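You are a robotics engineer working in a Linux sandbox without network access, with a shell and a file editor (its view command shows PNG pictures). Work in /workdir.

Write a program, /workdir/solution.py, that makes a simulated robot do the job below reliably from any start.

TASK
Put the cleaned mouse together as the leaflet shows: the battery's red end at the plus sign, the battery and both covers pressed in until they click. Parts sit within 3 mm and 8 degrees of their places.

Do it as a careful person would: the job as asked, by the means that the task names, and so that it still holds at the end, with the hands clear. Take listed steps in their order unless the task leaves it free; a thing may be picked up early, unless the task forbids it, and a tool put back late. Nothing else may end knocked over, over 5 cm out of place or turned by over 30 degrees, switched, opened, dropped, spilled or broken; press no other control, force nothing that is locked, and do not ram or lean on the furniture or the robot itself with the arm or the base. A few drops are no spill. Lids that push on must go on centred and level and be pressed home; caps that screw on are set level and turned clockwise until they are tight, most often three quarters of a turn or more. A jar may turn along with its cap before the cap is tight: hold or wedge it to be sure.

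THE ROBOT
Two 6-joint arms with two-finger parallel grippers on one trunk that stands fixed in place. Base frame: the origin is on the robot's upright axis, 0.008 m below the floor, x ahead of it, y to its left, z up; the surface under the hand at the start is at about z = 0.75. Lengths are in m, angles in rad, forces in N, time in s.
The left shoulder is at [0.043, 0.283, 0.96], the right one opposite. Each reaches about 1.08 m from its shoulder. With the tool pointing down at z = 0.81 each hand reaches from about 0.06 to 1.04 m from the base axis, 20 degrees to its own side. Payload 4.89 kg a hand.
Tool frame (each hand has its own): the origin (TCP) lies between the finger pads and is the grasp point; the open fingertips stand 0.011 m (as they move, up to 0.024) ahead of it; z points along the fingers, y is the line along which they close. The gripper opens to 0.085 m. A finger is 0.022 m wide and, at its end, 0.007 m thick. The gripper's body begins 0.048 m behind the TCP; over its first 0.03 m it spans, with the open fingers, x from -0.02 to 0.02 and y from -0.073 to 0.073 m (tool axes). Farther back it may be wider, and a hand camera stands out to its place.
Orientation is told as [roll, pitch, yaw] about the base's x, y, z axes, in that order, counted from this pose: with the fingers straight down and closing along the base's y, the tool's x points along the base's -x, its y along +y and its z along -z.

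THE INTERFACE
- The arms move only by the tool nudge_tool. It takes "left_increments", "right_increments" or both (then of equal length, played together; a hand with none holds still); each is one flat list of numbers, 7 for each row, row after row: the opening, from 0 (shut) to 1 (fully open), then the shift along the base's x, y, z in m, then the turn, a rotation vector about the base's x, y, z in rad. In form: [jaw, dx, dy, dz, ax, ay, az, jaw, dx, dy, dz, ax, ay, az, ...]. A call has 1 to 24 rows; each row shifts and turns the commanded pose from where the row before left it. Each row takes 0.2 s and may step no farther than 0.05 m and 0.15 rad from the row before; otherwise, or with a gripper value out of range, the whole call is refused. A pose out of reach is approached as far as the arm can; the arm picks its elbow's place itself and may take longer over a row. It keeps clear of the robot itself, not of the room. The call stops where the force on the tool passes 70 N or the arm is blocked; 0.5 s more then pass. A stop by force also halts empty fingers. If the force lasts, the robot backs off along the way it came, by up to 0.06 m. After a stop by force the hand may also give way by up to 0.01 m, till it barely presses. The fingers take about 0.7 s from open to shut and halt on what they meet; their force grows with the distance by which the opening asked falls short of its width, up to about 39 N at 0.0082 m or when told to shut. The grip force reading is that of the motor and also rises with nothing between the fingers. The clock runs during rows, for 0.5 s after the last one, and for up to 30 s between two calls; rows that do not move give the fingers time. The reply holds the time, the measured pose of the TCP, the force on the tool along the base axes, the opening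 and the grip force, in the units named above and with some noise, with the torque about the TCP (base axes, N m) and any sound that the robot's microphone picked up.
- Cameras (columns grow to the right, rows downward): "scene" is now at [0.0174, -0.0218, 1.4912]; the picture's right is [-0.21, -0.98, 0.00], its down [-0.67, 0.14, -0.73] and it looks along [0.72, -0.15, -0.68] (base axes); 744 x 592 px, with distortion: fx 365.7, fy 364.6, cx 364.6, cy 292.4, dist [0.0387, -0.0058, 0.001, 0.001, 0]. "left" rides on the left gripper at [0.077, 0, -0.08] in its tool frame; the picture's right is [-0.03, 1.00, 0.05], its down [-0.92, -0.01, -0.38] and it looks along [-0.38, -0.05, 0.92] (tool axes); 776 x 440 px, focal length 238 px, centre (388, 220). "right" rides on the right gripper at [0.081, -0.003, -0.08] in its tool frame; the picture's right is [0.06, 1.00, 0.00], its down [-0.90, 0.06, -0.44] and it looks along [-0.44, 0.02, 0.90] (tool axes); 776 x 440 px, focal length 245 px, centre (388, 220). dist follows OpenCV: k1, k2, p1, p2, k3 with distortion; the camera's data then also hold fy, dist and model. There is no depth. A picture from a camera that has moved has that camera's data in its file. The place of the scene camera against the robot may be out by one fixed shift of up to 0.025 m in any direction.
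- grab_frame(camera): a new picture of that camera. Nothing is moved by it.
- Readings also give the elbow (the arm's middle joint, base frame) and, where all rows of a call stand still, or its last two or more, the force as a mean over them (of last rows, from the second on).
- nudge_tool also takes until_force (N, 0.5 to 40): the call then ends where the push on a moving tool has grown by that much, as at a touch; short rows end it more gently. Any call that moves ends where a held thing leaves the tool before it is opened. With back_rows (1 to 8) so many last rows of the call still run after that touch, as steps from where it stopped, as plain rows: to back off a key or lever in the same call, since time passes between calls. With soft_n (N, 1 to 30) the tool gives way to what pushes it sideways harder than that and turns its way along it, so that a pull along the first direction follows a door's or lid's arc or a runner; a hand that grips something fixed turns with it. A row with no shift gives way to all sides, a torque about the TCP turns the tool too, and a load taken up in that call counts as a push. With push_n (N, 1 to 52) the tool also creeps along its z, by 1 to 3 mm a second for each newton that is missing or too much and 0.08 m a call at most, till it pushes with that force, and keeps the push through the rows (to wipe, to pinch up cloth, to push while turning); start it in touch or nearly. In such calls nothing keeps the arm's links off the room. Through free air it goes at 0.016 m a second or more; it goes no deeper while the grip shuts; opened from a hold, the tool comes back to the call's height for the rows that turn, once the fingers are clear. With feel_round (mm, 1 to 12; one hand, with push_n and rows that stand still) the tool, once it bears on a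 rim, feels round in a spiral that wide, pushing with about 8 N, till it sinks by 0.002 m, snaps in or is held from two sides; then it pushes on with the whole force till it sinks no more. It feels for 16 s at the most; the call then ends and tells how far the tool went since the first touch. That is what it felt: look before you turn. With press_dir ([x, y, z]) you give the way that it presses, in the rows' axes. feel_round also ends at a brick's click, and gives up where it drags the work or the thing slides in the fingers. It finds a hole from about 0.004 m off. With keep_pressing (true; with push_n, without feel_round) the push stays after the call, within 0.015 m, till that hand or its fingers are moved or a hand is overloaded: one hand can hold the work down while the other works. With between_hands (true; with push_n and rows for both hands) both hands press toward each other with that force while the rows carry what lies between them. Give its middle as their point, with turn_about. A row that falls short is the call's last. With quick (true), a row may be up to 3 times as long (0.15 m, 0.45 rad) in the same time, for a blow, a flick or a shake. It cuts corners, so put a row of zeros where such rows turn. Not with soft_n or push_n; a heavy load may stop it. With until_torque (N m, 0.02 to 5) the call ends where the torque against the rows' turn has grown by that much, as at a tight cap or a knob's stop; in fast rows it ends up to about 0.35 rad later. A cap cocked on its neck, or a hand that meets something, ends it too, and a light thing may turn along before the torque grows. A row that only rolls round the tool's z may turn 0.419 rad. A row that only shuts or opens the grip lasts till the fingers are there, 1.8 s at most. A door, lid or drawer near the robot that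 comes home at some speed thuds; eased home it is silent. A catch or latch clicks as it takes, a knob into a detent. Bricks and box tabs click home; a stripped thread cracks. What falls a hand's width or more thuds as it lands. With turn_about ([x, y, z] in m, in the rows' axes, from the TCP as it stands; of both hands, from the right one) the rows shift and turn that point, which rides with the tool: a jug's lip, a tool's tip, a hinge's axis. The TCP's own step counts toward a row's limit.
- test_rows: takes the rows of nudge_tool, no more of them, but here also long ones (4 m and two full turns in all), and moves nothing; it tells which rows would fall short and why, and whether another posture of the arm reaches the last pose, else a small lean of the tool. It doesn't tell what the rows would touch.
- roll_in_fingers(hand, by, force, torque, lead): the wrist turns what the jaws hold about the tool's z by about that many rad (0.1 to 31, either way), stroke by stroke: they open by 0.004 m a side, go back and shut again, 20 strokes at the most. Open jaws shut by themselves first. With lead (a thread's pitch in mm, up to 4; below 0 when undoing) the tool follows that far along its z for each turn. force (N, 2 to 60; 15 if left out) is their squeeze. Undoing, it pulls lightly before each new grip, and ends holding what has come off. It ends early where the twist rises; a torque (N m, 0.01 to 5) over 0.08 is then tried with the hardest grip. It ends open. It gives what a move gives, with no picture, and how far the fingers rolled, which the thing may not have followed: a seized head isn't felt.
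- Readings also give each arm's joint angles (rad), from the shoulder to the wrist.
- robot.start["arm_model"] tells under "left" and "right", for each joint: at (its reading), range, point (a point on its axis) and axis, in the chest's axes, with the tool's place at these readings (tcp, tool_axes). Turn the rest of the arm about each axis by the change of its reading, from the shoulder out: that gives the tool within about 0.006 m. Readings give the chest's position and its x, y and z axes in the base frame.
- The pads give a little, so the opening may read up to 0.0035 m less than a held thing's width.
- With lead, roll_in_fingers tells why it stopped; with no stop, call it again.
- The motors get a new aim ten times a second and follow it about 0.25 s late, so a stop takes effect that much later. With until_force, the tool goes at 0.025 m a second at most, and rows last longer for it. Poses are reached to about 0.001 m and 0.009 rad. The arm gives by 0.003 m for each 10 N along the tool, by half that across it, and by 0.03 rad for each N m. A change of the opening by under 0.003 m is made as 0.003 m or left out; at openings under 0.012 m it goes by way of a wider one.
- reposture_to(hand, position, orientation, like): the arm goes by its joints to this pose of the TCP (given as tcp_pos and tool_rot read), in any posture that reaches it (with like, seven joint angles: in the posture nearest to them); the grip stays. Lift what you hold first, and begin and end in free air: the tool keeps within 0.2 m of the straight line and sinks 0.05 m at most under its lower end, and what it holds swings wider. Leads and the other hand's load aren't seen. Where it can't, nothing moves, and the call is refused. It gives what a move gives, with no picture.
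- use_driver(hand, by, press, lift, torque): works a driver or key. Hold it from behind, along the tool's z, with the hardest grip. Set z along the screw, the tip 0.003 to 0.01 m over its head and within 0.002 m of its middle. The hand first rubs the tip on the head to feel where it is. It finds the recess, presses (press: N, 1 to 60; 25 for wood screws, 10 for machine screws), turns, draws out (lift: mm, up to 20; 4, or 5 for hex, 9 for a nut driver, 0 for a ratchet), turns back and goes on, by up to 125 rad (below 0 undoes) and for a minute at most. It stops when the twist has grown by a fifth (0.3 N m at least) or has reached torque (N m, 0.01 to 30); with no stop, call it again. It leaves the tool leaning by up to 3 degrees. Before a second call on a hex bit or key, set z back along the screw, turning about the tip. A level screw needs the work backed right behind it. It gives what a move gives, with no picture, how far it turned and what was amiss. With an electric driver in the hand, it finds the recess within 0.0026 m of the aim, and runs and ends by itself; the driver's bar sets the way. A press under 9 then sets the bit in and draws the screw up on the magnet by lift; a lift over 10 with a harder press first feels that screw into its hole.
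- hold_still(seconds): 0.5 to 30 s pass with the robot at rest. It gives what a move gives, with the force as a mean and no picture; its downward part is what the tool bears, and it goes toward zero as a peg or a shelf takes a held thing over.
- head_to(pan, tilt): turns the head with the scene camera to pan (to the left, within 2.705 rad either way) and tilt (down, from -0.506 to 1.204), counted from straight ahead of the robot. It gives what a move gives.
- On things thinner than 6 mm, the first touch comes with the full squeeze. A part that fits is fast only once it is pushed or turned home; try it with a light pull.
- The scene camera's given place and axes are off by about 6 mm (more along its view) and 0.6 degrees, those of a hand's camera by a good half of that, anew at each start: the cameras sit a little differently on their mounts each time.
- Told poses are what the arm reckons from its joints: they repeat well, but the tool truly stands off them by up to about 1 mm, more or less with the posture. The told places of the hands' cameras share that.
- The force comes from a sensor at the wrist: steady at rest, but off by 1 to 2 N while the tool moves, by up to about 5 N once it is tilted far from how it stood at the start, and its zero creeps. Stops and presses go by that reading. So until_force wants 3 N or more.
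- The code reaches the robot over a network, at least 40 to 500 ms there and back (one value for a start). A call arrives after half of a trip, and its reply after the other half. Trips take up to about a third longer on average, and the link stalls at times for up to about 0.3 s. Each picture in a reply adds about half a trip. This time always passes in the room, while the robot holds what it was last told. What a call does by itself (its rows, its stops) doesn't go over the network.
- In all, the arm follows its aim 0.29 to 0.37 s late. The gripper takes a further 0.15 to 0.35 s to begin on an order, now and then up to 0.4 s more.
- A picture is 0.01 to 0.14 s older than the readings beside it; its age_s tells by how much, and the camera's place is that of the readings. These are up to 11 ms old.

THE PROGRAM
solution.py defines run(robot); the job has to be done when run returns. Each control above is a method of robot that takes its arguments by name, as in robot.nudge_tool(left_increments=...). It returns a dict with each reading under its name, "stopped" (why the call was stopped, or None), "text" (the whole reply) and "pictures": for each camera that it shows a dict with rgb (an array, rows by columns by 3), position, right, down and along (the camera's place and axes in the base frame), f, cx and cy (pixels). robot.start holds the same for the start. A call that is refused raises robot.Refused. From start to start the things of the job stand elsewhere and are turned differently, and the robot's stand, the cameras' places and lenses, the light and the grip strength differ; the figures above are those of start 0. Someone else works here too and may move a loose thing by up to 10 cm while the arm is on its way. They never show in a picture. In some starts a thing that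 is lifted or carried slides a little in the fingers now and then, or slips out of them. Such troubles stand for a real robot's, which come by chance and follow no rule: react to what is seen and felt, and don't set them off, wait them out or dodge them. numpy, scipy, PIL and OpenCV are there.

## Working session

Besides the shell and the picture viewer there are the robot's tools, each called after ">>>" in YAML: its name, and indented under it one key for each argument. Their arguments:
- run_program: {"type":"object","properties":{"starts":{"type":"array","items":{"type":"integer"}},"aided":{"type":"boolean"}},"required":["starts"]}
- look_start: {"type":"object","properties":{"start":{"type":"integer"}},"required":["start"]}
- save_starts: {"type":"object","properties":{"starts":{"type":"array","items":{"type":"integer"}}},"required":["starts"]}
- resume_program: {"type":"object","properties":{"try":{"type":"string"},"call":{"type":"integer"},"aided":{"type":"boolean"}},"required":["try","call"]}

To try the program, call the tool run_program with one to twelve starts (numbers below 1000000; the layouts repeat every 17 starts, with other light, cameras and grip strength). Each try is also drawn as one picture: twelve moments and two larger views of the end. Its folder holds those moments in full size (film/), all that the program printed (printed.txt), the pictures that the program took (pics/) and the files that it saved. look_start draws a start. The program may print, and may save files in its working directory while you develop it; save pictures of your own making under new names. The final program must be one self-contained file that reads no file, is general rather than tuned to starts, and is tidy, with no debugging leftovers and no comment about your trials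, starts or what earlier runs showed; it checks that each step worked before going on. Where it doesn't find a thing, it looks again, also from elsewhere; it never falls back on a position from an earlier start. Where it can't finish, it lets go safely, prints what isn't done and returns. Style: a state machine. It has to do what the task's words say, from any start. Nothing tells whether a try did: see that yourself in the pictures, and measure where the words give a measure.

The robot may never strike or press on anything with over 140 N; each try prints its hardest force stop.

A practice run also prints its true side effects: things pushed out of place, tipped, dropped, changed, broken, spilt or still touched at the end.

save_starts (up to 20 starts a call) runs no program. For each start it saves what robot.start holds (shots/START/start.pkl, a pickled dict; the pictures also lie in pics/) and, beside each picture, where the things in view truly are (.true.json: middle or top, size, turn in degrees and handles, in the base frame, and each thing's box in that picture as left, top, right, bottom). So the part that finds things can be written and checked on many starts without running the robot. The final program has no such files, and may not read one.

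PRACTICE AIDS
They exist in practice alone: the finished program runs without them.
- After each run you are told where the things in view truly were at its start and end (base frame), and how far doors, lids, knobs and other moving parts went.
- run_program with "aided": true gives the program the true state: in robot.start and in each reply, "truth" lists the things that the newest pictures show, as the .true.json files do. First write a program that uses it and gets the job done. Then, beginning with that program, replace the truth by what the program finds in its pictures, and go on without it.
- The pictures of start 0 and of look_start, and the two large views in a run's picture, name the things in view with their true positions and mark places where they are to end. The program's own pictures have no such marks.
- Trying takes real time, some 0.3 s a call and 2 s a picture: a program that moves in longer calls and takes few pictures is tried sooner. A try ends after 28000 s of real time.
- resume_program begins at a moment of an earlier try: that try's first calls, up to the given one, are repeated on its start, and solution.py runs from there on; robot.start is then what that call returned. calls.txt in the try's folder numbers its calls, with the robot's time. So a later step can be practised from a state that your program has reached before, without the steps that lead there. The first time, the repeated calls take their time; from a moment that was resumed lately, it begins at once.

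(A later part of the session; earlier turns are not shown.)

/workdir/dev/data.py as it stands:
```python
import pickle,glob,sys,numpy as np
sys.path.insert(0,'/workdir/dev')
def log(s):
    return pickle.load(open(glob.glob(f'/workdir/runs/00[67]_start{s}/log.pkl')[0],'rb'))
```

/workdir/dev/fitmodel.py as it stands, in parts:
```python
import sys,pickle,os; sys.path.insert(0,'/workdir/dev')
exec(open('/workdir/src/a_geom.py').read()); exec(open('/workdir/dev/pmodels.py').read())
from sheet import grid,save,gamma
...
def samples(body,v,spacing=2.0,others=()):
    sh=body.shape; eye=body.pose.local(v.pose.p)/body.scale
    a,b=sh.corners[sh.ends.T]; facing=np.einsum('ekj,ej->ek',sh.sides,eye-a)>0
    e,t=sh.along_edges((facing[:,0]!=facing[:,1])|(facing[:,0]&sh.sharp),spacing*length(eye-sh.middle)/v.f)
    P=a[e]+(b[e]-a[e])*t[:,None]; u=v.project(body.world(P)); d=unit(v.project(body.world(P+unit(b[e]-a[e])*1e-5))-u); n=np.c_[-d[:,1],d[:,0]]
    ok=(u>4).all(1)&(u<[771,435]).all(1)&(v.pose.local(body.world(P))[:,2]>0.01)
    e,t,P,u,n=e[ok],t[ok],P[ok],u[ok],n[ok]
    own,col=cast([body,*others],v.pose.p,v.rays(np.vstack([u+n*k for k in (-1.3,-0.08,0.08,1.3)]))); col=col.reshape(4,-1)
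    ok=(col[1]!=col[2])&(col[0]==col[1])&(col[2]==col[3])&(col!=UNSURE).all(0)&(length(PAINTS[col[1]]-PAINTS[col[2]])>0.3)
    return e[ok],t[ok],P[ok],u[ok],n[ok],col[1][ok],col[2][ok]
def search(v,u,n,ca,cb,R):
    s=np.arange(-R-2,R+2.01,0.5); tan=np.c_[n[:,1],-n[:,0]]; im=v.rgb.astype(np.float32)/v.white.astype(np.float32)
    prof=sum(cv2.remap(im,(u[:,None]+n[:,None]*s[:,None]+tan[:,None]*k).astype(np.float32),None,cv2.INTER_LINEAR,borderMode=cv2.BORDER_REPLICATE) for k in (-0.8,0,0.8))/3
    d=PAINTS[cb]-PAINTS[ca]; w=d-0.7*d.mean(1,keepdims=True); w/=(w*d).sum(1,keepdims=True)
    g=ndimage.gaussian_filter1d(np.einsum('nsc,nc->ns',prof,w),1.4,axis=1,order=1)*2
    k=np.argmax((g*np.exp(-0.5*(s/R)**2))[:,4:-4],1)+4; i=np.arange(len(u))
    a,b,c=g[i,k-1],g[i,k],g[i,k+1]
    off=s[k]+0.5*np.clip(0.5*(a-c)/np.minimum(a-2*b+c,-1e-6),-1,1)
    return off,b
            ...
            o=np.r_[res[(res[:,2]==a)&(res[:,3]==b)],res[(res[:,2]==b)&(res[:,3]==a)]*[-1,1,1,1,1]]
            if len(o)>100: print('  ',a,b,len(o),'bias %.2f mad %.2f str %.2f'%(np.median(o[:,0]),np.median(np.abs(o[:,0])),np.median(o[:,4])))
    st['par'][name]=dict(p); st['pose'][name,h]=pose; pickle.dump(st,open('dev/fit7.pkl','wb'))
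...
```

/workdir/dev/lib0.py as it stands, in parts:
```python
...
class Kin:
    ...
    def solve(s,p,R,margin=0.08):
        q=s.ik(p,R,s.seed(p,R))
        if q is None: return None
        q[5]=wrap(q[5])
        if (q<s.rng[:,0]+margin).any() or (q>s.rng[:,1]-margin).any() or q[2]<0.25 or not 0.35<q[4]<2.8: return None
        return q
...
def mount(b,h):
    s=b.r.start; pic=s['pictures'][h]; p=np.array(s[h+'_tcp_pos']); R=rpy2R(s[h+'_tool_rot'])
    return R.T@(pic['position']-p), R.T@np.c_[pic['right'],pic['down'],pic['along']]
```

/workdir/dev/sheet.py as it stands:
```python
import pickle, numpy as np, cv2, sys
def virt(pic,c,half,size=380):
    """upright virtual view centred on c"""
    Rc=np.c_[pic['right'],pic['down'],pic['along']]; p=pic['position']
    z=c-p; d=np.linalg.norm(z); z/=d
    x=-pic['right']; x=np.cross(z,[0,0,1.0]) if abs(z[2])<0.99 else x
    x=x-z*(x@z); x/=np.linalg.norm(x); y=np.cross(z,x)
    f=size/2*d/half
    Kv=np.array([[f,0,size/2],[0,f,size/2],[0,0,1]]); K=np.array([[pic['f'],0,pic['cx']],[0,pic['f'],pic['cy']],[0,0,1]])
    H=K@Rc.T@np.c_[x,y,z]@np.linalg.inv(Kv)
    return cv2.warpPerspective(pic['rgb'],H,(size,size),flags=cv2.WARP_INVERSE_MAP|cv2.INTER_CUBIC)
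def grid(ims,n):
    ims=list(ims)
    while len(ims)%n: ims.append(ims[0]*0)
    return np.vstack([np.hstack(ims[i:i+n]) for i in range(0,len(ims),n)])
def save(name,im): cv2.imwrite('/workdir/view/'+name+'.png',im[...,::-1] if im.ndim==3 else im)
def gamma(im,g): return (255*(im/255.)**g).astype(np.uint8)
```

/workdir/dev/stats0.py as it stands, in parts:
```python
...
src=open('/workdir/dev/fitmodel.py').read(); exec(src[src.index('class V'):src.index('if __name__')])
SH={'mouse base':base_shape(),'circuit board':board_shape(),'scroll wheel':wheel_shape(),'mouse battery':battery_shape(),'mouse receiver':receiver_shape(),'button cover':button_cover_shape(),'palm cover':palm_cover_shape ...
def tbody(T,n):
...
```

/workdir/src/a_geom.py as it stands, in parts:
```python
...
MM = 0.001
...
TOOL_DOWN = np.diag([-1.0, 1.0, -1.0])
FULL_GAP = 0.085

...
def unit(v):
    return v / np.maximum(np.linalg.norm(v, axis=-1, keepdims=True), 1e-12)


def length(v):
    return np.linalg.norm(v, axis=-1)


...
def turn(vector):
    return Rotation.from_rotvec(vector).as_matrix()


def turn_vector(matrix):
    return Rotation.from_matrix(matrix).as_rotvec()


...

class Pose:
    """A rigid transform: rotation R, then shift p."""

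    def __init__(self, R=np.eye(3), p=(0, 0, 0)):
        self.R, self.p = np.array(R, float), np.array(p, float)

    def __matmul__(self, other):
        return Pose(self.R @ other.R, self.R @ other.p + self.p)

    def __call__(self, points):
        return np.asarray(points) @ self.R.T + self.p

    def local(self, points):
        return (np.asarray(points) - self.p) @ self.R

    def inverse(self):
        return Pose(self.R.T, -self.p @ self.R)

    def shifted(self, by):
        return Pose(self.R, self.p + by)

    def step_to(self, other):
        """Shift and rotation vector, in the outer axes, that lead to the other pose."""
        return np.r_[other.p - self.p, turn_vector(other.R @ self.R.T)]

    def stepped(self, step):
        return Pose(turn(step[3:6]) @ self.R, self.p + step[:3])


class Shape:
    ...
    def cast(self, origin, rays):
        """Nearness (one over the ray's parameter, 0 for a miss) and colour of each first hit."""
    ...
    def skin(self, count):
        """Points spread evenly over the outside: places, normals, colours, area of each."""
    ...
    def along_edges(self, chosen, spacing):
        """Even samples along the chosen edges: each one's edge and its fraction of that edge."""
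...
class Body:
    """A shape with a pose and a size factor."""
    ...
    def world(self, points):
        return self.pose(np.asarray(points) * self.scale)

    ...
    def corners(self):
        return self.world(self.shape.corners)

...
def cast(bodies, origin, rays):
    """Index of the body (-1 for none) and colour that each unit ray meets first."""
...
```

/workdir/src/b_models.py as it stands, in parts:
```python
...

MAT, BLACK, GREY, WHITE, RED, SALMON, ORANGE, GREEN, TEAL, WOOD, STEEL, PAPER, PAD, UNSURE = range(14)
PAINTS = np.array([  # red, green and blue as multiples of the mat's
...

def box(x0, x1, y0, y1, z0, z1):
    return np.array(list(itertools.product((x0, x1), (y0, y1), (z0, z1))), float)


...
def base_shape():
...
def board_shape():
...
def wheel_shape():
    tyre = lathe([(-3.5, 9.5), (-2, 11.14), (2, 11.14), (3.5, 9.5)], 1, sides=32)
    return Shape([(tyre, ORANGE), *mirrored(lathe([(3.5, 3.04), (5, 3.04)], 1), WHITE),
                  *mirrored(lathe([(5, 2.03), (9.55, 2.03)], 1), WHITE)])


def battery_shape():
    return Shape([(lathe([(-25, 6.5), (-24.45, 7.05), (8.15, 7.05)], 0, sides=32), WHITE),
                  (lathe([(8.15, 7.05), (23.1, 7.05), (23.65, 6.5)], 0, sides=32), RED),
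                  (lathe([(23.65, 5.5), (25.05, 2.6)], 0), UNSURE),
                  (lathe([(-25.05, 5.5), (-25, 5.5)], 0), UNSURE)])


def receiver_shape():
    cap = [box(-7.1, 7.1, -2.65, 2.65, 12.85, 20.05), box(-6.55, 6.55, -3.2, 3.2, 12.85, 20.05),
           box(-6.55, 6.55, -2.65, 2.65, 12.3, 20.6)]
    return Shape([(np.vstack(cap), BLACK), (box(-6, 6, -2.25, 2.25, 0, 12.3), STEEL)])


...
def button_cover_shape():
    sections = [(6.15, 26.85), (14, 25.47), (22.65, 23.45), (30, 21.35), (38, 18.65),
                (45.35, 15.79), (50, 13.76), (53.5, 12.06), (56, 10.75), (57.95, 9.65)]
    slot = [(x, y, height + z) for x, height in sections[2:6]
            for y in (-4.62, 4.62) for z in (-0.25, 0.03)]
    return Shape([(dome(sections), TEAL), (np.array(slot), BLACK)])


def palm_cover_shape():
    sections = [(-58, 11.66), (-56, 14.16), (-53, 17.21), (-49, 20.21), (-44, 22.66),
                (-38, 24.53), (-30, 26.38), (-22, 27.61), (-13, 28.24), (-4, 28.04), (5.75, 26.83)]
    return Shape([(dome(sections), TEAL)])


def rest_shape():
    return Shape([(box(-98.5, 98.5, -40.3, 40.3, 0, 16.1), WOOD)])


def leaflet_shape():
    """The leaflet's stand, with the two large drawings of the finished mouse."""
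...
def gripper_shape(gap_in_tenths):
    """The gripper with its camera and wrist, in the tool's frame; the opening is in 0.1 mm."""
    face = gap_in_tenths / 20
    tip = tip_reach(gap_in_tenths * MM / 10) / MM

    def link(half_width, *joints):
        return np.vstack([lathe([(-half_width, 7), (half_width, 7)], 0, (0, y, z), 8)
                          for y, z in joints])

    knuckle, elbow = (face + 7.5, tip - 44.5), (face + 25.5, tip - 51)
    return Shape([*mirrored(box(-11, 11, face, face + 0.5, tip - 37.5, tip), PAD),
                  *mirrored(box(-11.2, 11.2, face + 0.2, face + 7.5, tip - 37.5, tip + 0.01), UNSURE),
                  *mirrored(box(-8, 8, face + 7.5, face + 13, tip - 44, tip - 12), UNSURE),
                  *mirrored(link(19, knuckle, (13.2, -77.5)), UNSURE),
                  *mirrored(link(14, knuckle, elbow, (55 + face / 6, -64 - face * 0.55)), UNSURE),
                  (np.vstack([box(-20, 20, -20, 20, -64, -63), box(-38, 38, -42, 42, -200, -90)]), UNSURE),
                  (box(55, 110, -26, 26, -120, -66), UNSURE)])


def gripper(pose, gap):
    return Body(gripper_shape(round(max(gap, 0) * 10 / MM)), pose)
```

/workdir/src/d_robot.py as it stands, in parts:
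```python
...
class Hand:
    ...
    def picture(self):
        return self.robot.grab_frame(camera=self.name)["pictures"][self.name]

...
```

View /workdir/view/b.png

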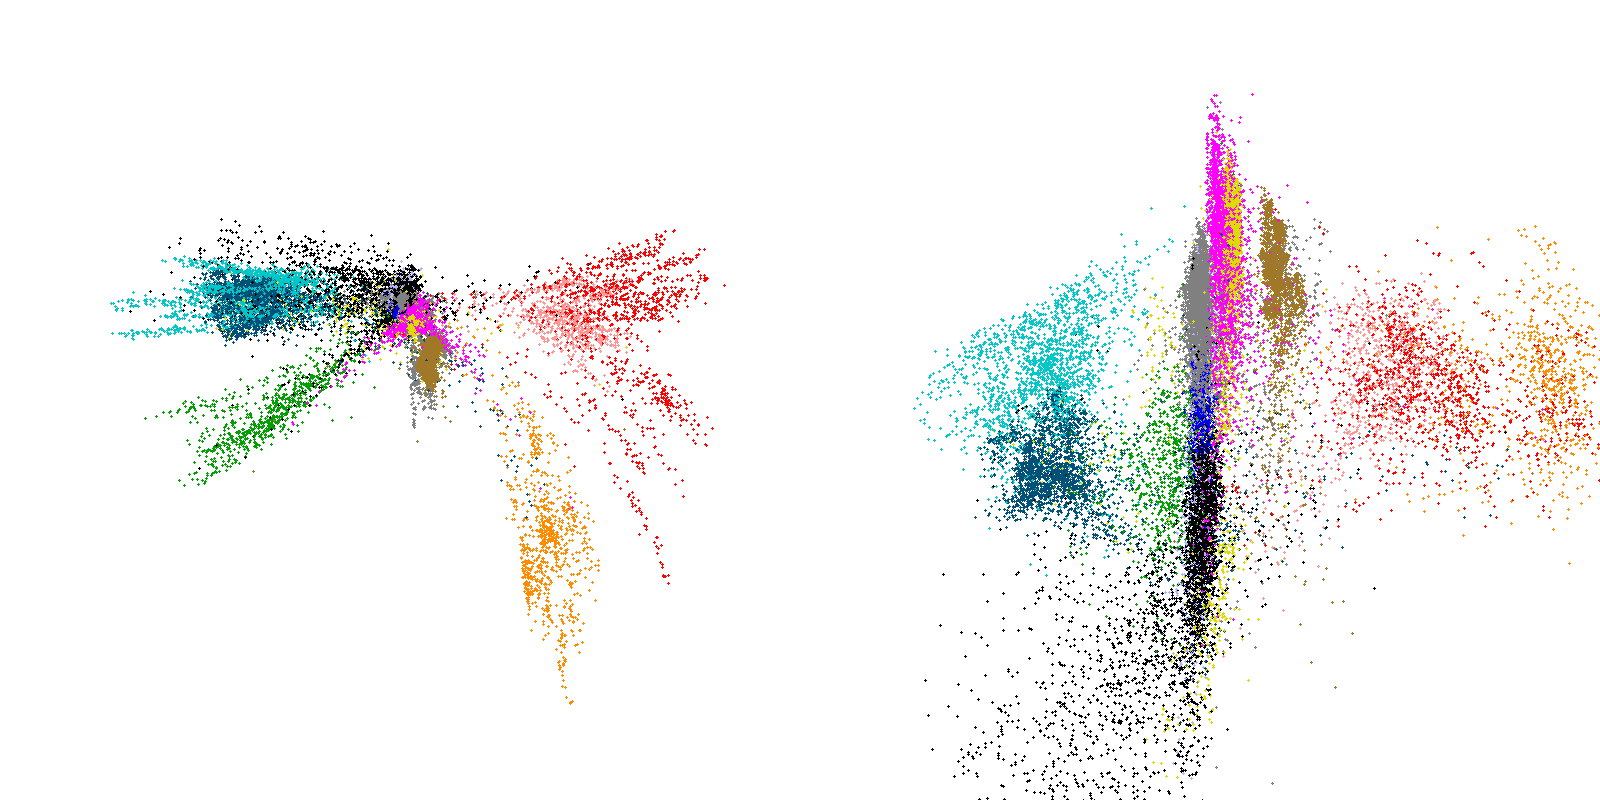

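View /workdir/view/a.png

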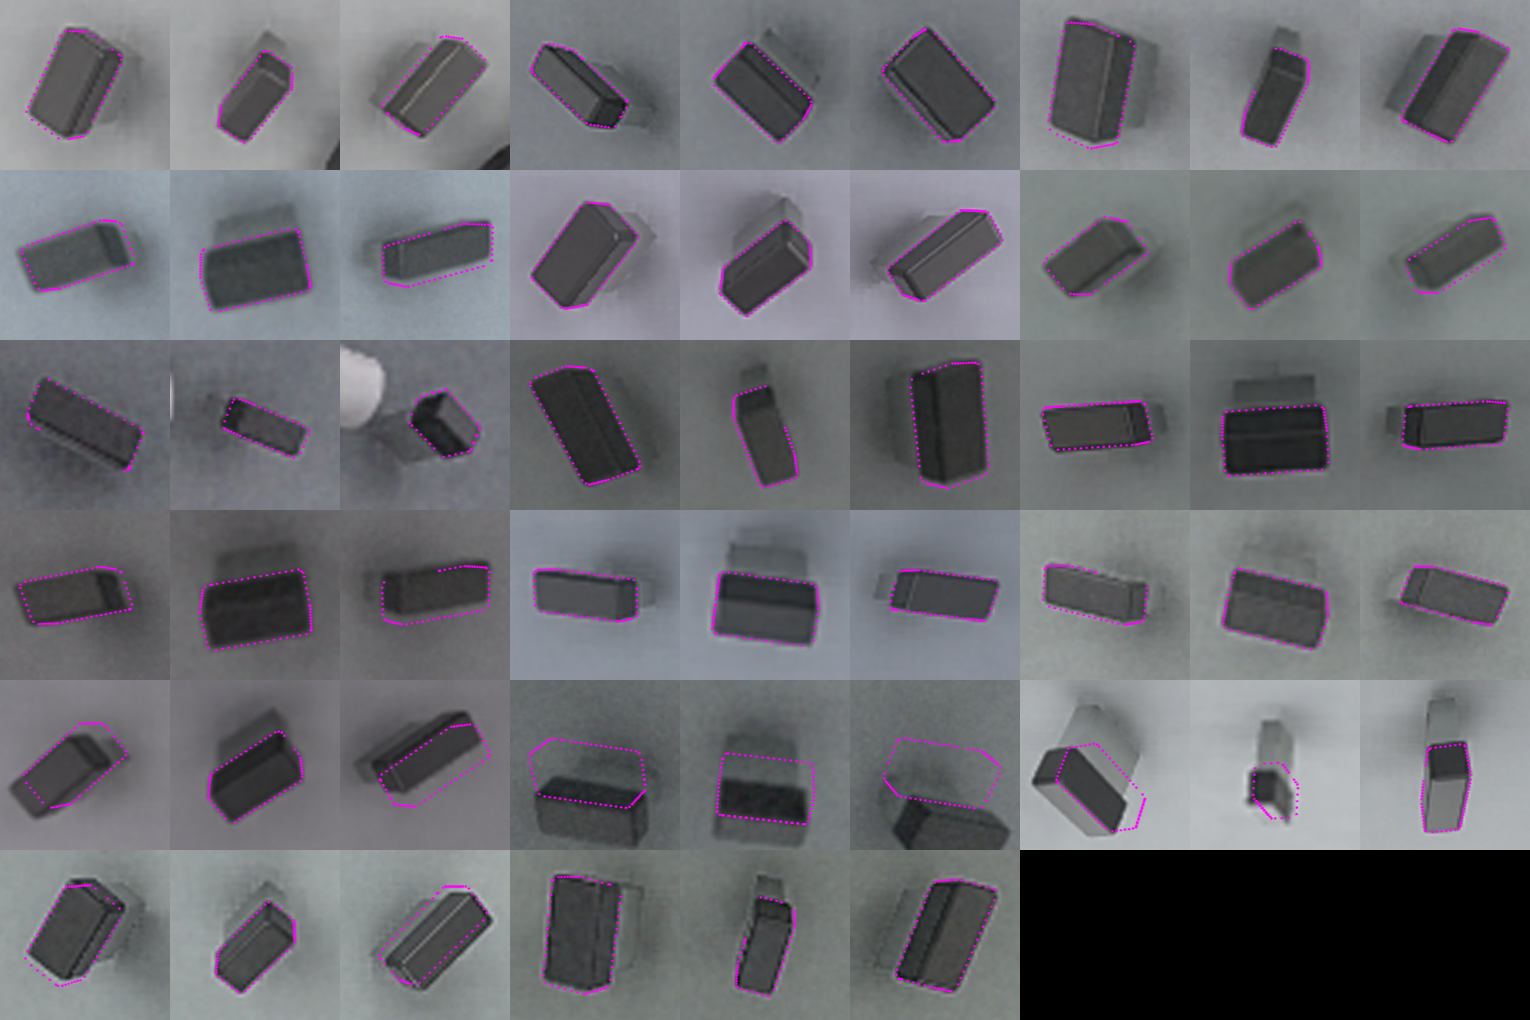

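```bash
cd /workdir && export OMP_NUM_THREADS=1 OPENBLAS_NUM_THREADS=1 && python3 - <<'E'
s=open('src/b_models.py').read()
a=s.index("MAT, BLACK"); b=s.index("def box(")
s=s[:a]+'''MAT, BLACK, GREY, WHITE, RED, ORANGE, GREEN, TEAL, WOOD, STEEL, UNSURE = range(11)
PAINTS, SPREADS = np.hsplit(np.array([
    # red, green and blue as multiples of the mat's; spreads of log brightness, red and blue
    [0.90, 0.90, 0.90, 0.16, 0.030, 0.030],
    [0.28, 0.28, 0.28, 0.42, 0.090, 0.060],
    [0.70, 0.70, 0.70, 0.40, 0.050, 0.050],
    [1.35, 1.30, 1.22, 0.32, 0.045, 0.040],
    [1.25, 0.47, 0.44, 0.35, 0.220, 0.170],
    [1.33, 0.71, 0.29, 0.35, 0.150, 0.230],
    [0.32, 0.61, 0.38, 0.35, 0.200, 0.110],
    [0.38, 0.78, 0.80, 0.35, 0.210, 0.080],
    [1.10, 0.97, 0.78, 0.30, 0.035, 0.065],
    [0.58, 0.58, 0.57, 0.20, 0.035, 0.035],
    [0.90, 0.90, 0.90, 1.00, 1.000, 1.000]], np.float32), 2)


'''+s[b:]
s=s.replace("SALMON","RED").replace("PAPER","WHITE").replace("tip), PAD)","tip), BLACK)")
s+='''

class Kind:
    """What is known about a thing before it is seen."""

    def __init__(self, name, shape, colour, twins=(np.eye(3),), seat=None, lies_flat=False):
        self.name, self.shape, self.colour, self.lies_flat = name, shape, colour, lies_flat
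        self.twins = np.array(twins)  # the turns that leave it looking and fitting the same
        self.seat = None if seat is None else np.multiply(seat, MM)
        points, _, colours, _ = shape.skin(2000)
        patch = points[colours == colour]
        self.heart = patch.mean(0)  # the middle of the colour that it is known by
        self.spread = length(patch - self.heart).max()

    def angle(self, a, b):
        """The angle between two orientations, twins counting as one."""
        traces = np.einsum("ij,nij->n", a.T @ b, self.twins)
        return np.arccos(np.clip((traces.max() - 1) / 2, -1, 1))


def spins(axis, count):
    return turn(np.outer(np.arange(count) * 2 * np.pi / count, axis))


BASE = Kind("base", base_shape(), BLACK, lies_flat=True)
REST = Kind("parts rest", rest_shape(), WOOD, spins(Z, 2), lies_flat=True)
LEAFLET = Kind("leaflet", leaflet_shape(), TEAL, lies_flat=True)
BOARD = Kind("circuit board", board_shape(), GREEN, seat=(30.1, 0, 3))
WHEEL = Kind("scroll wheel", wheel_shape(), ORANGE,
             np.vstack([flip @ spins(Y, 180) for flip in spins(Z, 2)]), seat=(34.1, 0, 21.4))
BATTERY = Kind("battery", battery_shape(), RED, spins(X, 180), seat=(-25, -4, 10.05))
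RECEIVER = Kind("receiver", receiver_shape(), BLACK, spins(Z, 2), seat=(-23.47, 16, 3))
BUTTON_COVER = Kind("button cover", button_cover_shape(), TEAL, seat=(0, 0, 10))
PALM_COVER = Kind("palm cover", palm_cover_shape(), TEAL, seat=(0, 0, 10))
PARTS = [BOARD, WHEEL, BATTERY, RECEIVER, BUTTON_COVER, PALM_COVER]  # in the leaflet's order


'''
s=s.replace("pose)\n\n\n\n\nclass Kind","pose)\n\n\nclass Kind")
open('src/b_models.py','w').write(s)
E
cat > src/c_vision.py <<'E'
# ---------------------------------------------------------------------------------------------
# Seeing
# ---------------------------------------------------------------------------------------------

def camera_pose(picture):
    axes = np.c_[picture["right"], picture["down"], picture["along"]]
    return Pose(turn(turn_vector(axes)), picture["position"])


def hues(colours):
    """Log brightness, and log red and blue against green."""
    red, green, blue = np.moveaxis(np.log(colours + np.float32(0.08)), -1, 0)
    return np.stack([(red + green + blue) / 3, red - green, blue - green], -1)


class View:
    """One picture of a hand camera, with its colours told as multiples of the mat's."""

    GRID = 4

    def __init__(self, hand, picture):
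        self.hand, self.told = hand, camera_pose(picture)
        self.focal, self.centre = picture["f"], np.array([picture["cx"], picture["cy"]]) - 0.5
        self.size = picture["rgb"].shape[1::-1]
        self.gripper = gripper(self.told @ hand.mount.inverse(), hand.gap)
        rgb = picture["rgb"].astype(np.float32)
        small = cv2.resize(rgb, None, fx=1 / self.GRID, fy=1 / self.GRID, interpolation=cv2.INTER_AREA)
        grid = small.shape[:2]
        rays = self.rays((np.indices(grid)[::-1].reshape(2, -1).T + 0.5) * self.GRID - 0.5)
        free = cast([self.gripper], self.pose.p, rays)[0].reshape(grid) < 0
        free = ndimage.binary_erosion(free, border_value=1)
        self.free = cv2.resize(free.astype(np.uint8), self.size, interpolation=cv2.INTER_NEAREST)
        self.free[[0, -1]] = self.free[:, [0, -1]] = 0
        on_table = in_front(self.meet(rays, TABLE_HEIGHT), -0.12).reshape(grid)
        self.image = rgb / self.mat_colour(small + 1, free, free & on_table)
        self.hues = hues(cv2.GaussianBlur(self.image, (0, 0), 0.7))
        self._likeness = {}

    def mat_colour(self, small, free, likely):
        """The mat's colour as it would show at each pixel: the commonest colour on the table."""
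        sample = small[likely if likely.sum() > 400 else free]
        sample = sample[::len(sample) // 400 + 1]
        marks = hues(sample / sample.mean()) / [0.25, 0.03, 0.03]
        alike = length(marks[:, None] - marks) < 1
        colour = np.median(sample[alike[alike.sum(1).argmax()]], 0)
        weight = (free & (length(hues(small / colour) / [0.45, 0.05, 0.05]) < 1))[..., None]
        blurred = cv2.GaussianBlur(np.dstack([small * weight, weight]), (0, 0), 10)
        return cv2.resize((blurred[..., :3] + 0.03 * colour) / (blurred[..., 3:] + 0.03), self.size)

    @property
    def pose(self):
        return self.told @ self.hand.mount_error

    def project(self, points):
        local = self.pose.local(points)
        return local[..., :2] / np.maximum(local[..., 2:], MM) * self.focal + self.centre

    def rays(self, pixels):
        return unit(np.c_[(pixels - self.centre) / self.focal, np.ones(len(pixels))]) @ self.pose.R.T

    def meet(self, rays, height):
        """Where rays meet a level plane."""
        eye = self.pose.p
        return eye + rays * ((height - eye[2]) / np.minimum(rays[:, 2:], -1e-3))

    def read(self, layer, pixels):
        column, row = (np.clip(pixels[..., k] + 0.5, 0, self.size[k] - 1).astype(int) for k in (0, 1))
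        return layer[row, column]

    def shows(self, points):
        return self.read(self.free, self.project(points)) > 0

    def likeness(self, colour):
        """For each pixel: 1 where it surely has the colour, -1 where surely not, 0 where hidden."""
        def density(paint):
            misfit = (self.hues - hues(PAINTS[paint])) / SPREADS[paint]
            return np.exp(-0.5 * np.minimum(np.einsum("ijk,ijk->ij", misfit, misfit), 60))

        if colour not in self._likeness:
            own, other = density(colour), density(MAT) + 0.03
            self._likeness[colour] = (own - other) / (own + other) * self.free
        return self._likeness[colour]

    def blobs(self, colour):
        """Rays to the patches of a colour, and the solid angle of each."""
        mask = (self.likeness(colour) > 0).astype(np.uint8)
        _, _, stats, centres = cv2.connectedComponentsWithStats(mask)
        rays = self.rays(centres[1:])
        return rays, stats[1:, cv2.CC_STAT_AREA] * (rays @ self.pose.R[:, 2]) ** 3 / self.focal ** 2

    def overlap(self, body, rotations, places, count=400):
        """For many poses of a body: the area that shows its colours, less the area that doesn't."""
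        points, normals, colours, area = body.shape.skin(count)
        pose = self.pose
        rotations = (pose.R.T @ rotations).astype(np.float32).transpose(0, 2, 1)
        places = pose.local(places).astype(np.float32)[:, None]
        total = np.zeros(len(places))
        for colour in set(colours) - {UNSURE}:
            local = (points[colours == colour] * body.scale).astype(np.float32) @ rotations + places
            facing = -np.einsum("npk,npk->np", normals[colours == colour].astype(np.float32) @ rotations, local)
            pixels = local[..., :2] * (self.focal / np.maximum(local[..., 2:], MM)) + self.centre
            total += (np.maximum(facing, 0) * self.read(self.likeness(colour), pixels)).sum(1)
        return total * area / length(places[:, 0])

    def outline(self, body, others):
        """Samples of the body's visible colour edges: points, pixels, normals and colour steps."""
        shape = body.shape
        eye = body.pose.local(self.pose.p) / body.scale
        start, end = shape.corners[shape.ends.T]
        facing = np.einsum("ekj,ej->ek", shape.sides, eye - start) > 0
        spacing = max(1.5 * length(eye - shape.middle) / self.focal, shape.radius / 40)
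        edge, part = shape.along_edges((facing[:, 0] != facing[:, 1]) | (facing[:, 0] & shape.sharp), spacing)
        along = end[edge] - start[edge]
        points = body.world(start[edge] + along * part[:, None])
        pixels = self.project(points)
        normals = unit(self.project(points + 1e-5 * unit(along) @ body.pose.R.T) - pixels)[:, ::-1] * [-1, 1]
        beside = np.vstack([pixels + normals * offset for offset in (-1.3, -0.08, 0.08, 1.3)])
        colours = cast([body, self.gripper, *others], self.pose.p, self.rays(beside))[1].reshape(4, -1)
        steps = PAINTS[colours[2]] - PAINTS[colours[1]]
        clear = ((colours[0] == colours[1]) & (colours[2] == colours[3]) & (colours != UNSURE).all(0)
                 & (length(steps) > 0.2) & ((pixels > 4) & (pixels < np.subtract(self.size, 5))).all(1))
        return points[clear], pixels[clear], normals[clear], steps[clear]

    def find_edges(self, pixels, normals, steps, reach):
        """How far along its normal each colour step is really found, and how clearly (0 to 1)."""
        offsets = np.arange(-reach - 2, reach + 2.01, 0.5)
        lines = pixels[:, None] + normals[:, None] * offsets[:, None]
        aside = normals[:, None, ::-1] * [0.8, -0.8]
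        profiles = sum(cv2.remap(self.image, (lines + k * aside).astype(np.float32), None, cv2.INTER_LINEAR,
                                 borderMode=cv2.BORDER_REPLICATE) for k in (-1, 0, 1)) / 3
        weights = steps - 0.8 * steps.mean(1, keepdims=True)
        weights /= (weights * steps).sum(1, keepdims=True)
        slopes = 2 * ndimage.gaussian_filter1d(np.einsum("nsc,nc->ns", profiles, weights), 1.4, order=1)
        peak = np.argmax((slopes * np.exp(-0.5 * (offsets / reach) ** 2))[:, 4:-4], 1) + 4
        before, at, after = (slopes[np.arange(len(peak)), peak + k] for k in (-1, 0, 1))
        fraction = np.clip(0.5 * (before - after) / np.minimum(before - 2 * at + after, -1e-6), -1, 1)
        return offsets[peak] + 0.5 * fraction, np.clip(at / 0.15, 0, 1)

    def slide(self, body, reach):
        """The shift in pixels that lays the body's colours best over the picture's."""
        shifts = np.array(list(itertools.product(np.arange(-reach, reach + 1, 2.0), repeat=2)))
        pose = self.pose
        places = body.pose.p + shifts @ pose.R.T[:2] * pose.local(body.middle)[2] / self.focal
        overlap = self.overlap(body, np.tile(body.pose.R, (len(places), 1, 1)), places, 1500)
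        return shifts[np.argmax(overlap - 1e-9 * length(shifts))]

    def equations(self, body, others, reach):
        """Edge misses, their weights, and how they follow the body's pose, the mount and the scale."""
        points, pixels, normals, steps = self.outline(body, others)
        if not len(points):
            return np.zeros(0), np.zeros(0), np.zeros((0, 14))
        shift = self.slide(body, reach) if reach > 8 else np.zeros(2)
        reach = min(reach, 8)
        misses, clearness = self.find_edges(pixels + shift, normals, steps, reach)
        local, arms = self.pose.local(points), points - body.pose.p
        in_camera = np.c_[normals, -(normals * local[:, :2]).sum(1) / local[:, 2]] * (self.focal / local[:, 2:])
        in_world = in_camera @ self.pose.R.T
        slopes = np.c_[in_world, np.cross(arms, in_world), -in_camera, -np.cross(local, in_camera),
                       (arms * in_world).sum(1) / body.scale, unit(steps).sum(1) / np.sqrt(3)]
        return misses + normals @ shift, clearness ** 2 / (1 + (misses / (0.3 * reach)) ** 2), slopes

    def support(self, body, others):
        """For each sample of the body's outline, how well the picture bears it out (0 to 1)."""
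        _, pixels, normals, steps = self.outline(body, others)
        if not len(pixels):
            return np.zeros(0)
        misses, clearness = self.find_edges(pixels, normals, steps, 3)
        return np.minimum(2 * clearness, 1) * np.exp(-0.5 * misses ** 2)


def normal_equations(body, views, others, reach):
    misses, weights, slopes = (np.concatenate(column) for column in
                               zip(*(view.equations(body, others, reach) for view in views)))
    return slopes.T @ (slopes * weights[:, None]), slopes.T @ (weights * misses)


def refine(body, views, others=(), reaches=(5, 3, 2, 2), spreads=(0.01,) * 3 + (0.2,) * 3, axes=np.eye(3)):
    """Fit a body's edges to the pictures. The spreads tell how far it may be from where it is thought."""
    both_axes = np.kron(np.eye(2), axes)
    prior, start = both_axes @ np.diag(np.power(spreads, -2.0)) @ both_axes.T, body.pose
    for reach in reaches:
        matrix, pull = normal_equations(body, views, others, reach)
        step = np.linalg.solve(matrix[:6, :6] + prior, pull[:6] - prior @ start.step_to(body.pose))
        body = body.at(body.pose.stepped(step))
    return body


def calibrate(base, views, others, scale_spread):
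    """Fit the base, the size of the parts and the true place of one hand's camera together."""
    hand = views[0].hand
    spreads = [0.01] * 3 + [0.004, 0.004, 0.1] + [0.002, 0.002, 0.003] + [0.004] * 3 + [scale_spread, 0.2]
    prior, total = np.diag(np.power(spreads, -2.0)), np.zeros(14)
    hand.mount_error = Pose()
    for reach in (24, 12, 6, 4, 3, 2, 2, 2):
        matrix, pull = normal_equations(base, views, others, reach)
        step = np.linalg.solve(matrix + prior, pull - prior @ total)
        total[:13] += step[:13]  # the last unknown only takes up how light bleeds over dark
        base = Body(base.shape, base.pose.stepped(step), base.scale + step[12])
        hand.mount_error = Pose().stepped(total[6:12])
    return base


def support(body, views, others=()):
    """How well the worst of the pictures that show the body bears it out (0 to 1)."""
    marks = [view.support(body, others) for view in views]
    most = max(map(len, marks))
    return min((each.mean() for each in marks if len(each) > max(8, most / 4)), default=0.0)


E
sed -i 's/^FULL_GAP = 0.085/FULL_GAP = 0.085\nTABLE_HEIGHT = 0.75  # roughly; the true height is measured/' src/a_geom.py
python3 - <<'E'
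s=open('/workdir/src/a_geom.py').read()
s=s.replace('''class Pose:''','''def in_front(points, margin=0.0):
    """Whether points lie over the stretch of table that the arms can work on."""
    return (np.abs(points[..., :2] - [0.82, 0]) < np.add([0.34, 0.75], margin)).all(-1)


class Pose:''')
open('/workdir/src/a_geom.py','w').write(s)
E
cat > dev/vt.py <<'E'
import sys,pickle,time; sys.path.insert(0,'/workdir/dev')
from data import log
from sheet import grid,save,gamma
for f in ('a_geom','b_models','c_vision'): exec(compile(open(f'/workdir/src/{f}.py').read(),f'/workdir/src/{f}.py','exec'))
np.set_printoptions(suppress=True,linewidth=170)
K={'mouse base':BASE,'circuit board':BOARD,'scroll wheel':WHEEL,'mouse battery':BATTERY,'mouse receiver':RECEIVER,'button cover':BUTTON_COVER,'palm cover':PALM_COVER,'parts rest':REST,'leaflet':LEAFLET}
def tbody(T,n):
    t=T[n]; S=T['leaflet']['size'][0]/0.42 if n=='leaflet' else T['parts rest']['size'][0]/0.197
    R=turn(Z*np.radians(t['yaw'])); return Body(K[n].shape,Pose(R,t['centre']-R@K[n].shape.middle*S),S)
class FH:
    def __init__(s,n,m): s.name=n; s.mount=Pose(*m); s.mount_error=Pose(); s.gap=0.085
def load(s,tags=None):
    L=log(s); H={}; VS=[]
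    for l in L:
        h=H.setdefault(l['hand'],FH(l['hand'],l['mount'])); h.gap=l['gap']
        if tags and l['tag'] not in tags: continue
        v=View(h,l['pic']); v.tag=l['tag']; v.T={**L[-1]['truth'],**l['truth']}; VS.append(v)
    return H,VS
def show(v): return gamma(np.clip(v.image*125,0,255),0.8)
def overlay(body,v,size=250,others=()):
    P,u,n,st=v.outline(body,others); uc=np.clip(v.project(body.corners),0,[776,440]); c=(uc.min(0)+uc.max(0))/2; k=size/(np.ptp(uc,axis=0).max()+20)
    im=cv2.warpAffine(show(v),np.array([[k,0,size/2-k*c[0]],[0,k,size/2-k*c[1]]]),(size,size),flags=cv2.INTER_CUBIC)
    for q in (u-c)*k+size/2: cv2.circle(im,tuple((q*16).astype(int).tolist()),10,(255,0,255),-1,cv2.LINE_AA,4)
    return im
def mm(v,d=1): return (np.asarray(v)*1000).round(d)
E
cat > dev/t_cal.py <<'E'
exec(open('/workdir/dev/vt.py').read())
CAL={}
for s in range(17,34):
    H,VS=load(s); T=VS[-1].T; b0=tbody(T,'mouse base')
    for h in H.values():
        vs=[v for v in VS if v.hand is h and length(np.subtract(v.T['mouse base']['centre'],T['mouse base']['centre']))<0.001 and v.shows(b0.corners).mean()>0.8]
        for name,sub in (('cal',[v for v in vs if v.tag in('calib','mouse base')]),('all',vs)):
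            if not sub: continue
            t=time.time(); b=calibrate(b0,sub,[],0.03); A,B=normal_equations(b,sub,[],2)
            print(s,h.name.ljust(5),name,len(sub),'cal',mm(Pose().step_to(h.mount_error)),'d',mm(b0.pose.step_to(b.pose)),'S %.3f'%(b.scale/b0.scale),'bias %.2f'%(B[13]/A[13,13]),'sup %.2f %.2f'%(support(b,sub),support(b,vs)),'%.1fs'%(time.time()-t),flush=True)
        CAL[s,h.name]=Pose().step_to(h.mount_error)
pickle.dump(CAL,open('dev/cal.pkl','wb'))
E
time python3 dev/t_cal.py
```

```text
17 left  all 3 cal [-2.3  0.3  0.4 -0.2 -3.9 -2.7] d [-2.1 -0.9  1.2  4.5 -2.9  5.1] S 1.008 bias -0.23 sup 0.82 0.82 0.4s
17 right cal 10 cal [-0.1  0.6 -6.2  3.2 -1.2 -2.6] d [-0.5 -0.2 -0.9 -3.2 -0.8  4.5] S 1.012 bias 0.02 sup 0.77 0.70 1.4s
17 right all 21 cal [-0.4  0.2 -5.9  2.  -0.  -2. ] d [-0.6 -0.2 -0.9 -1.7 -0.8  4.6] S 1.010 bias -0.02 sup 0.77 0.77 2.5s
18 left  cal 10 cal [-2.8  2.5 -2.2 -0.4 -1.2  1.8] d [ 0.4 -0.1 -0.5 -2.2  3.6  2.3] S 1.006 bias 0.07 sup 0.76 0.75 1.4s
18 left  all 13 cal [-2.7  2.2 -2.2 -2.2 -1.6  1.9] d [ 0.4 -0.1 -0.5 -1.   4.   1.9] S 1.006 bias 0.05 sup 0.76 0.76 1.3s
18 right all 2 cal [-1.3  2.4  3.1 -3.9  1.7  1.4] d [-0.7 -0.7  6.1 -0.5 -2.2 -2.7] S 1.000 bias -0.06 sup 0.82 0.82 0.3s
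19 left  all 3 cal [-3.   0.7  0.7  1.5  0.4 -3.8] d [ 0.8  0.7  4.9  6.9 -0.4 11. ] S 1.003 bias -0.15 sup 0.86 0.86 0.3s
19 right cal 10 cal [-2.9 -1.2  1.2  2.7  4.2 -0.7] d [-0.8 -0.  -0.3 -5.6 -3.4  6.5] S 1.006 bias 0.06 sup 0.66 0.66 1.4s
19 right all 18 cal [-2.9 -1.1  1.3  3.5  3.9 -0.8] d [-0.9 -0.  -0.3  3.2 -1.   7.1] S 1.006 bias -0.03 sup 0.62 0.62 2.0s
20 left  cal 10 cal [-2.8  1.2  5.9 -3.5  1.9 -3. ] d [ 0.2  0.1 -0.  -0.5  3.6 -9.4] S 1.007 bias -0.15 sup 0.75 0.75 1.4s
20 left  all 18 cal [-2.7  1.   5.9 -4.5  1.  -2.6] d [  0.1   0.1  -0.    1.8   3.2 -10.2] S 1.006 bias -0.15 sup 0.75 0.75 1.9s
20 right all 2 cal [-0.  -0.2  0.3  1.6  0.6  3.5] d [  4.2   0.5   5.5  -1.1   1.8 -11.7] S 1.006 bias -0.16 sup 0.82 0.82 0.3s
21 left  all 3 cal [-3.1 -0.7  0.4 -1.   1.8  0.9] d [-0.7  0.6  6.2  2.4  5.1 -1.4] S 0.997 bias -0.01 sup 0.85 0.85 0.4s
21 right cal 10 cal [ 1.8 -0.9  0.7 -0.   3.1  1.7] d [ 0.5 -1.1  0.5  2.  -2.9  0.3] S 1.004 bias -0.06 sup 0.77 0.56 1.4s
21 right all 16 cal [ 1.9 -1.   0.7 -0.4  2.4  2.1] d [ 0.5 -1.1  0.5 -4.3  0.9 -0.7] S 1.004 bias -0.09 sup 0.59 0.59 1.7s
22 left  all 5 cal [ 0.5  3.1  3.1  0.2 -0.7  5.7] d [-0.3  0.5  0.9  5.  -1.9  4.2] S 1.008 bias -0.05 sup 0.83 0.83 0.6s
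22 right cal 10 cal [ 1.  -3.3  4.6  0.3  0.2  4.2] d [ 0.3 -0.   0.5  5.  -0.2  2.9] S 1.010 bias 0.00 sup 0.64 0.64 1.4s
22 right all 18 cal [ 1.1 -3.3  4.7 -0.  -0.6  3.5] d [ 0.2 -0.   0.5  2.8 -3.6  3. ] S 1.010 bias -0.01 sup 0.63 0.63 1.9s
23 left  cal 7 cal [ 5.3  2.9 -3.8  5.5  4.5 -1.5] d [-0.8 -0.6  0.3 -0.7  4.7 -5.9] S 1.009 bias -0.04 sup 0.76 0.52 1.0s
23 left  all 10 cal [ 5.3  2.9 -3.8  5.3  4.4 -1.8] d [-0.8 -0.6  0.2 -0.2  6.1 -5.7] S 1.009 bias -0.04 sup 0.53 0.53 1.0s
23 right all 1 cal [-0.  -0.1 -0.  -0.8  0.9  0.6] d [ -2.5   0.8   1.3   0.5  -1.3 -14.8] S 0.999 bias -0.29 sup 0.81 0.81 0.1s
24 left  all 3 cal [ 0.2 -0.6 -0.7 -4.   1.1  5.3] d [ 0.6  2.4  0.1 -0.5  4.9 -2.8] S 1.012 bias -0.08 sup 0.88 0.88 0.4s
24 right cal 10 cal [ 0.6 -2.1  2.7 -2.4  5.7 -3.9] d [-0.7  0.7 -0.5 -6.6  1.1 -1.5] S 1.007 bias -0.00 sup 0.76 0.48 1.4s
24 right all 19 cal [ 0.9 -1.9  3.  -0.9  3.7 -3.4] d [-0.7  0.7 -0.5 -5.8  1.4 -2.2] S 1.006 bias -0.03 sup 0.63 0.63 2.2s
25 left  all 2 cal [ 0.1  0.   0.3  4.1 -1.5 -3.4] d [-2.  -1.6  2.5  2.1 -1.2  3.2] S 1.005 bias -0.10 sup 0.89 0.89 0.3s
25 right cal 10 cal [-1.2  0.3 -5.9  3.4 -5.6 -4. ] d [ 0.4 -0.2 -0.3 -3.8 -2.5  2.3] S 1.006 bias 0.05 sup 0.76 0.68 1.5s
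25 right all 19 cal [-1.1  0.3 -6.   3.2 -5.9 -4.4] d [ 0.4 -0.1 -0.4 -1.6 -2.9  2.4] S 1.007 bias 0.01 sup 0.69 0.69 2.2s
26 left  cal 10 cal [-1.7  0.6  2.8 -2.4  0.9  2.8] d [-0.1 -0.5 -0.7  6.6  2.8  7.9] S 1.014 bias -0.19 sup 0.66 0.59 1.4s
26 left  all 19 cal [-1.6  0.3  3.1 -3.6  0.5  2.6] d [-0.  -0.4 -0.7  3.2 -0.2  7.9] S 1.010 bias -0.16 sup 0.65 0.65 2.1s
26 right all 4 cal [-0.9  0.7  0.8 -2.1 -5.1 -0.9] d [-0.2  1.1  1.6 -8.9  0.8  5.1] S 1.012 bias -0.24 sup 0.76 0.76 0.5s
27 left  cal 10 cal [-4.4  2.3 -7.1 -6.5 -1.5  9. ] d [-0.5  0.1 -0.7 -4.7  7.7  2.8] S 1.009 bias 0.04 sup 0.63 0.57 1.4s
27 left  all 17 cal [ -3.9   1.7  -7.3 -10.4  -4.    7.5] d [-0.4  0.2 -0.7  0.6  7.8  2.5] S 1.011 bias 0.01 sup 0.63 0.63 1.8s
27 right all 6 cal [ 1.  -0.9 -0.9  4.2 -1.7 -0.9] d [ 0.6 -0.1  0.7 -6.9  3.1 -0.2] S 1.009 bias -0.22 sup 0.71 0.71 0.7s
28 left  cal 10 cal [-0.8  1.7  3.2  2.2 -3.   0.9] d [-0.1 -0.2 -0.2 -4.7 -0.2  3.3] S 1.009 bias 0.06 sup 0.74 0.69 1.4s
28 left  all 15 cal [-0.9  2.1  3.2  3.9 -2.2  0.9] d [-0.1 -0.2 -0.1 -8.7  1.6  3. ] S 1.009 bias 0.04 sup 0.73 0.73 1.6s
28 right all 4 cal [-2.5  1.6  1.9 -3.5  0.1 -0.4] d [ 0.2  0.1 -0.7 -8.4  0.2  2.1] S 1.010 bias -0.36 sup 0.72 0.72 0.5s
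29 left  cal 10 cal [ 1.3  0.5  3.3 -4.8 -5.6 -0. ] d [-0.  -0.7 -0.6  2.6 -7.1  5.9] S 1.011 bias -0.07 sup 0.59 0.59 1.4s
29 left  all 14 cal [ 1.   1.   3.3 -2.4 -3.7 -0.6] d [-0.  -0.7 -0.4  1.5 -4.5  6.8] S 1.011 bias -0.09 sup 0.58 0.58 1.4s
29 right all 4 cal [ 0.2  0.3  0.4  2.  -2.5  4. ] d [-0.2 -1.4  1.4 -4.3  1.7  8.2] S 0.998 bias -0.09 sup 0.77 0.77 0.5s
30 left  all 3 cal [ 0.  -0.1  0.  -1.7  4.4  2.9] d [ 1.8 -0.   0.9  0.5  0.7  2.5] S 1.000 bias -0.13 sup 0.85 0.85 0.3s
30 right cal 8 cal [ 1.5 -9.2  0.  -3.8 -5.9  2.4] d [ 0.6 -0.7  0.6  3.2  0.1  4.5] S 1.007 bias -0.13 sup 0.65 0.65 1.1s
30 right all 12 cal [ 1.4 -8.9 -0.3 -2.4 -4.6  0.8] d [ 0.6 -0.8  0.7  5.   0.   5.7] S 1.010 bias -0.14 sup 0.66 0.66 1.2s
31 left  all 5 cal [1.6 0.7 4.1 0.4 3.1 5.2] d [-0.7 -0.6  2.1  6.8  2.5  2.8] S 1.008 bias -0.09 sup 0.75 0.75 0.6s
31 right cal 10 cal [ 0.2 -2.4 -9.8 -3.1 -3.7  1.7] d [-0.1 -0.3 -0.1  0.6  0.5  3.5] S 1.009 bias -0.04 sup 0.69 0.69 1.4s
31 right all 15 cal [ 0.3 -2.6 -9.7 -4.2 -3.7  1.6] d [-0.1 -0.4 -0.1 -0.8  1.8  3.8] S 1.009 bias -0.06 sup 0.68 0.68 1.6s
32 left  cal 10 cal [ 4.2 -1.4 -2.3 -2.3 -2.2 -5.4] d [ 0.1  0.4 -0.4 -3.8  8.   4.8] S 1.008 bias 0.07 sup 0.65 0.65 1.4s
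32 left  all 17 cal [ 3.9 -1.2 -2.1 -0.6 -0.3 -5.3] d [ 0.1  0.4 -0.3 -3.1  5.2  6.9] S 1.006 bias 0.03 sup 0.64 0.64 1.8s
32 right all 5 cal [ 0.1 -0.3  0.3 -0.7 -3.8  0.9] d [ 0.1  0.2  4.  -7.4 -4.6 11.7] S 1.008 bias -0.09 sup 0.70 0.70 0.6s
33 left  all 4 cal [-0.1 -0.   0.1 -1.5 -2.4 -4.4] d [ 1.7  1.7  0.1  0.8  0.9 -5.7] S 1.009 bias -0.01 sup 0.84 0.84 0.5s
33 right cal 10 cal [ 1.8 -1.4  5.1  1.4  2.5 -4.3] d [-0.7 -0.  -0.  -6.6  7.2 -4.8] S 1.007 bias -0.18 sup 0.59 0.59 1.3s
33 right all 17 cal [ 1.6 -2.   4.8 -2.2  3.5 -3.6] d [-0.7  0.  -0.2 -7.1  6.  -4.4] S 1.008 bias -0.18 sup 0.63 0.63 1.9s
real	1m10.680s
user	1m9.472s
sys	0m1.119s
```

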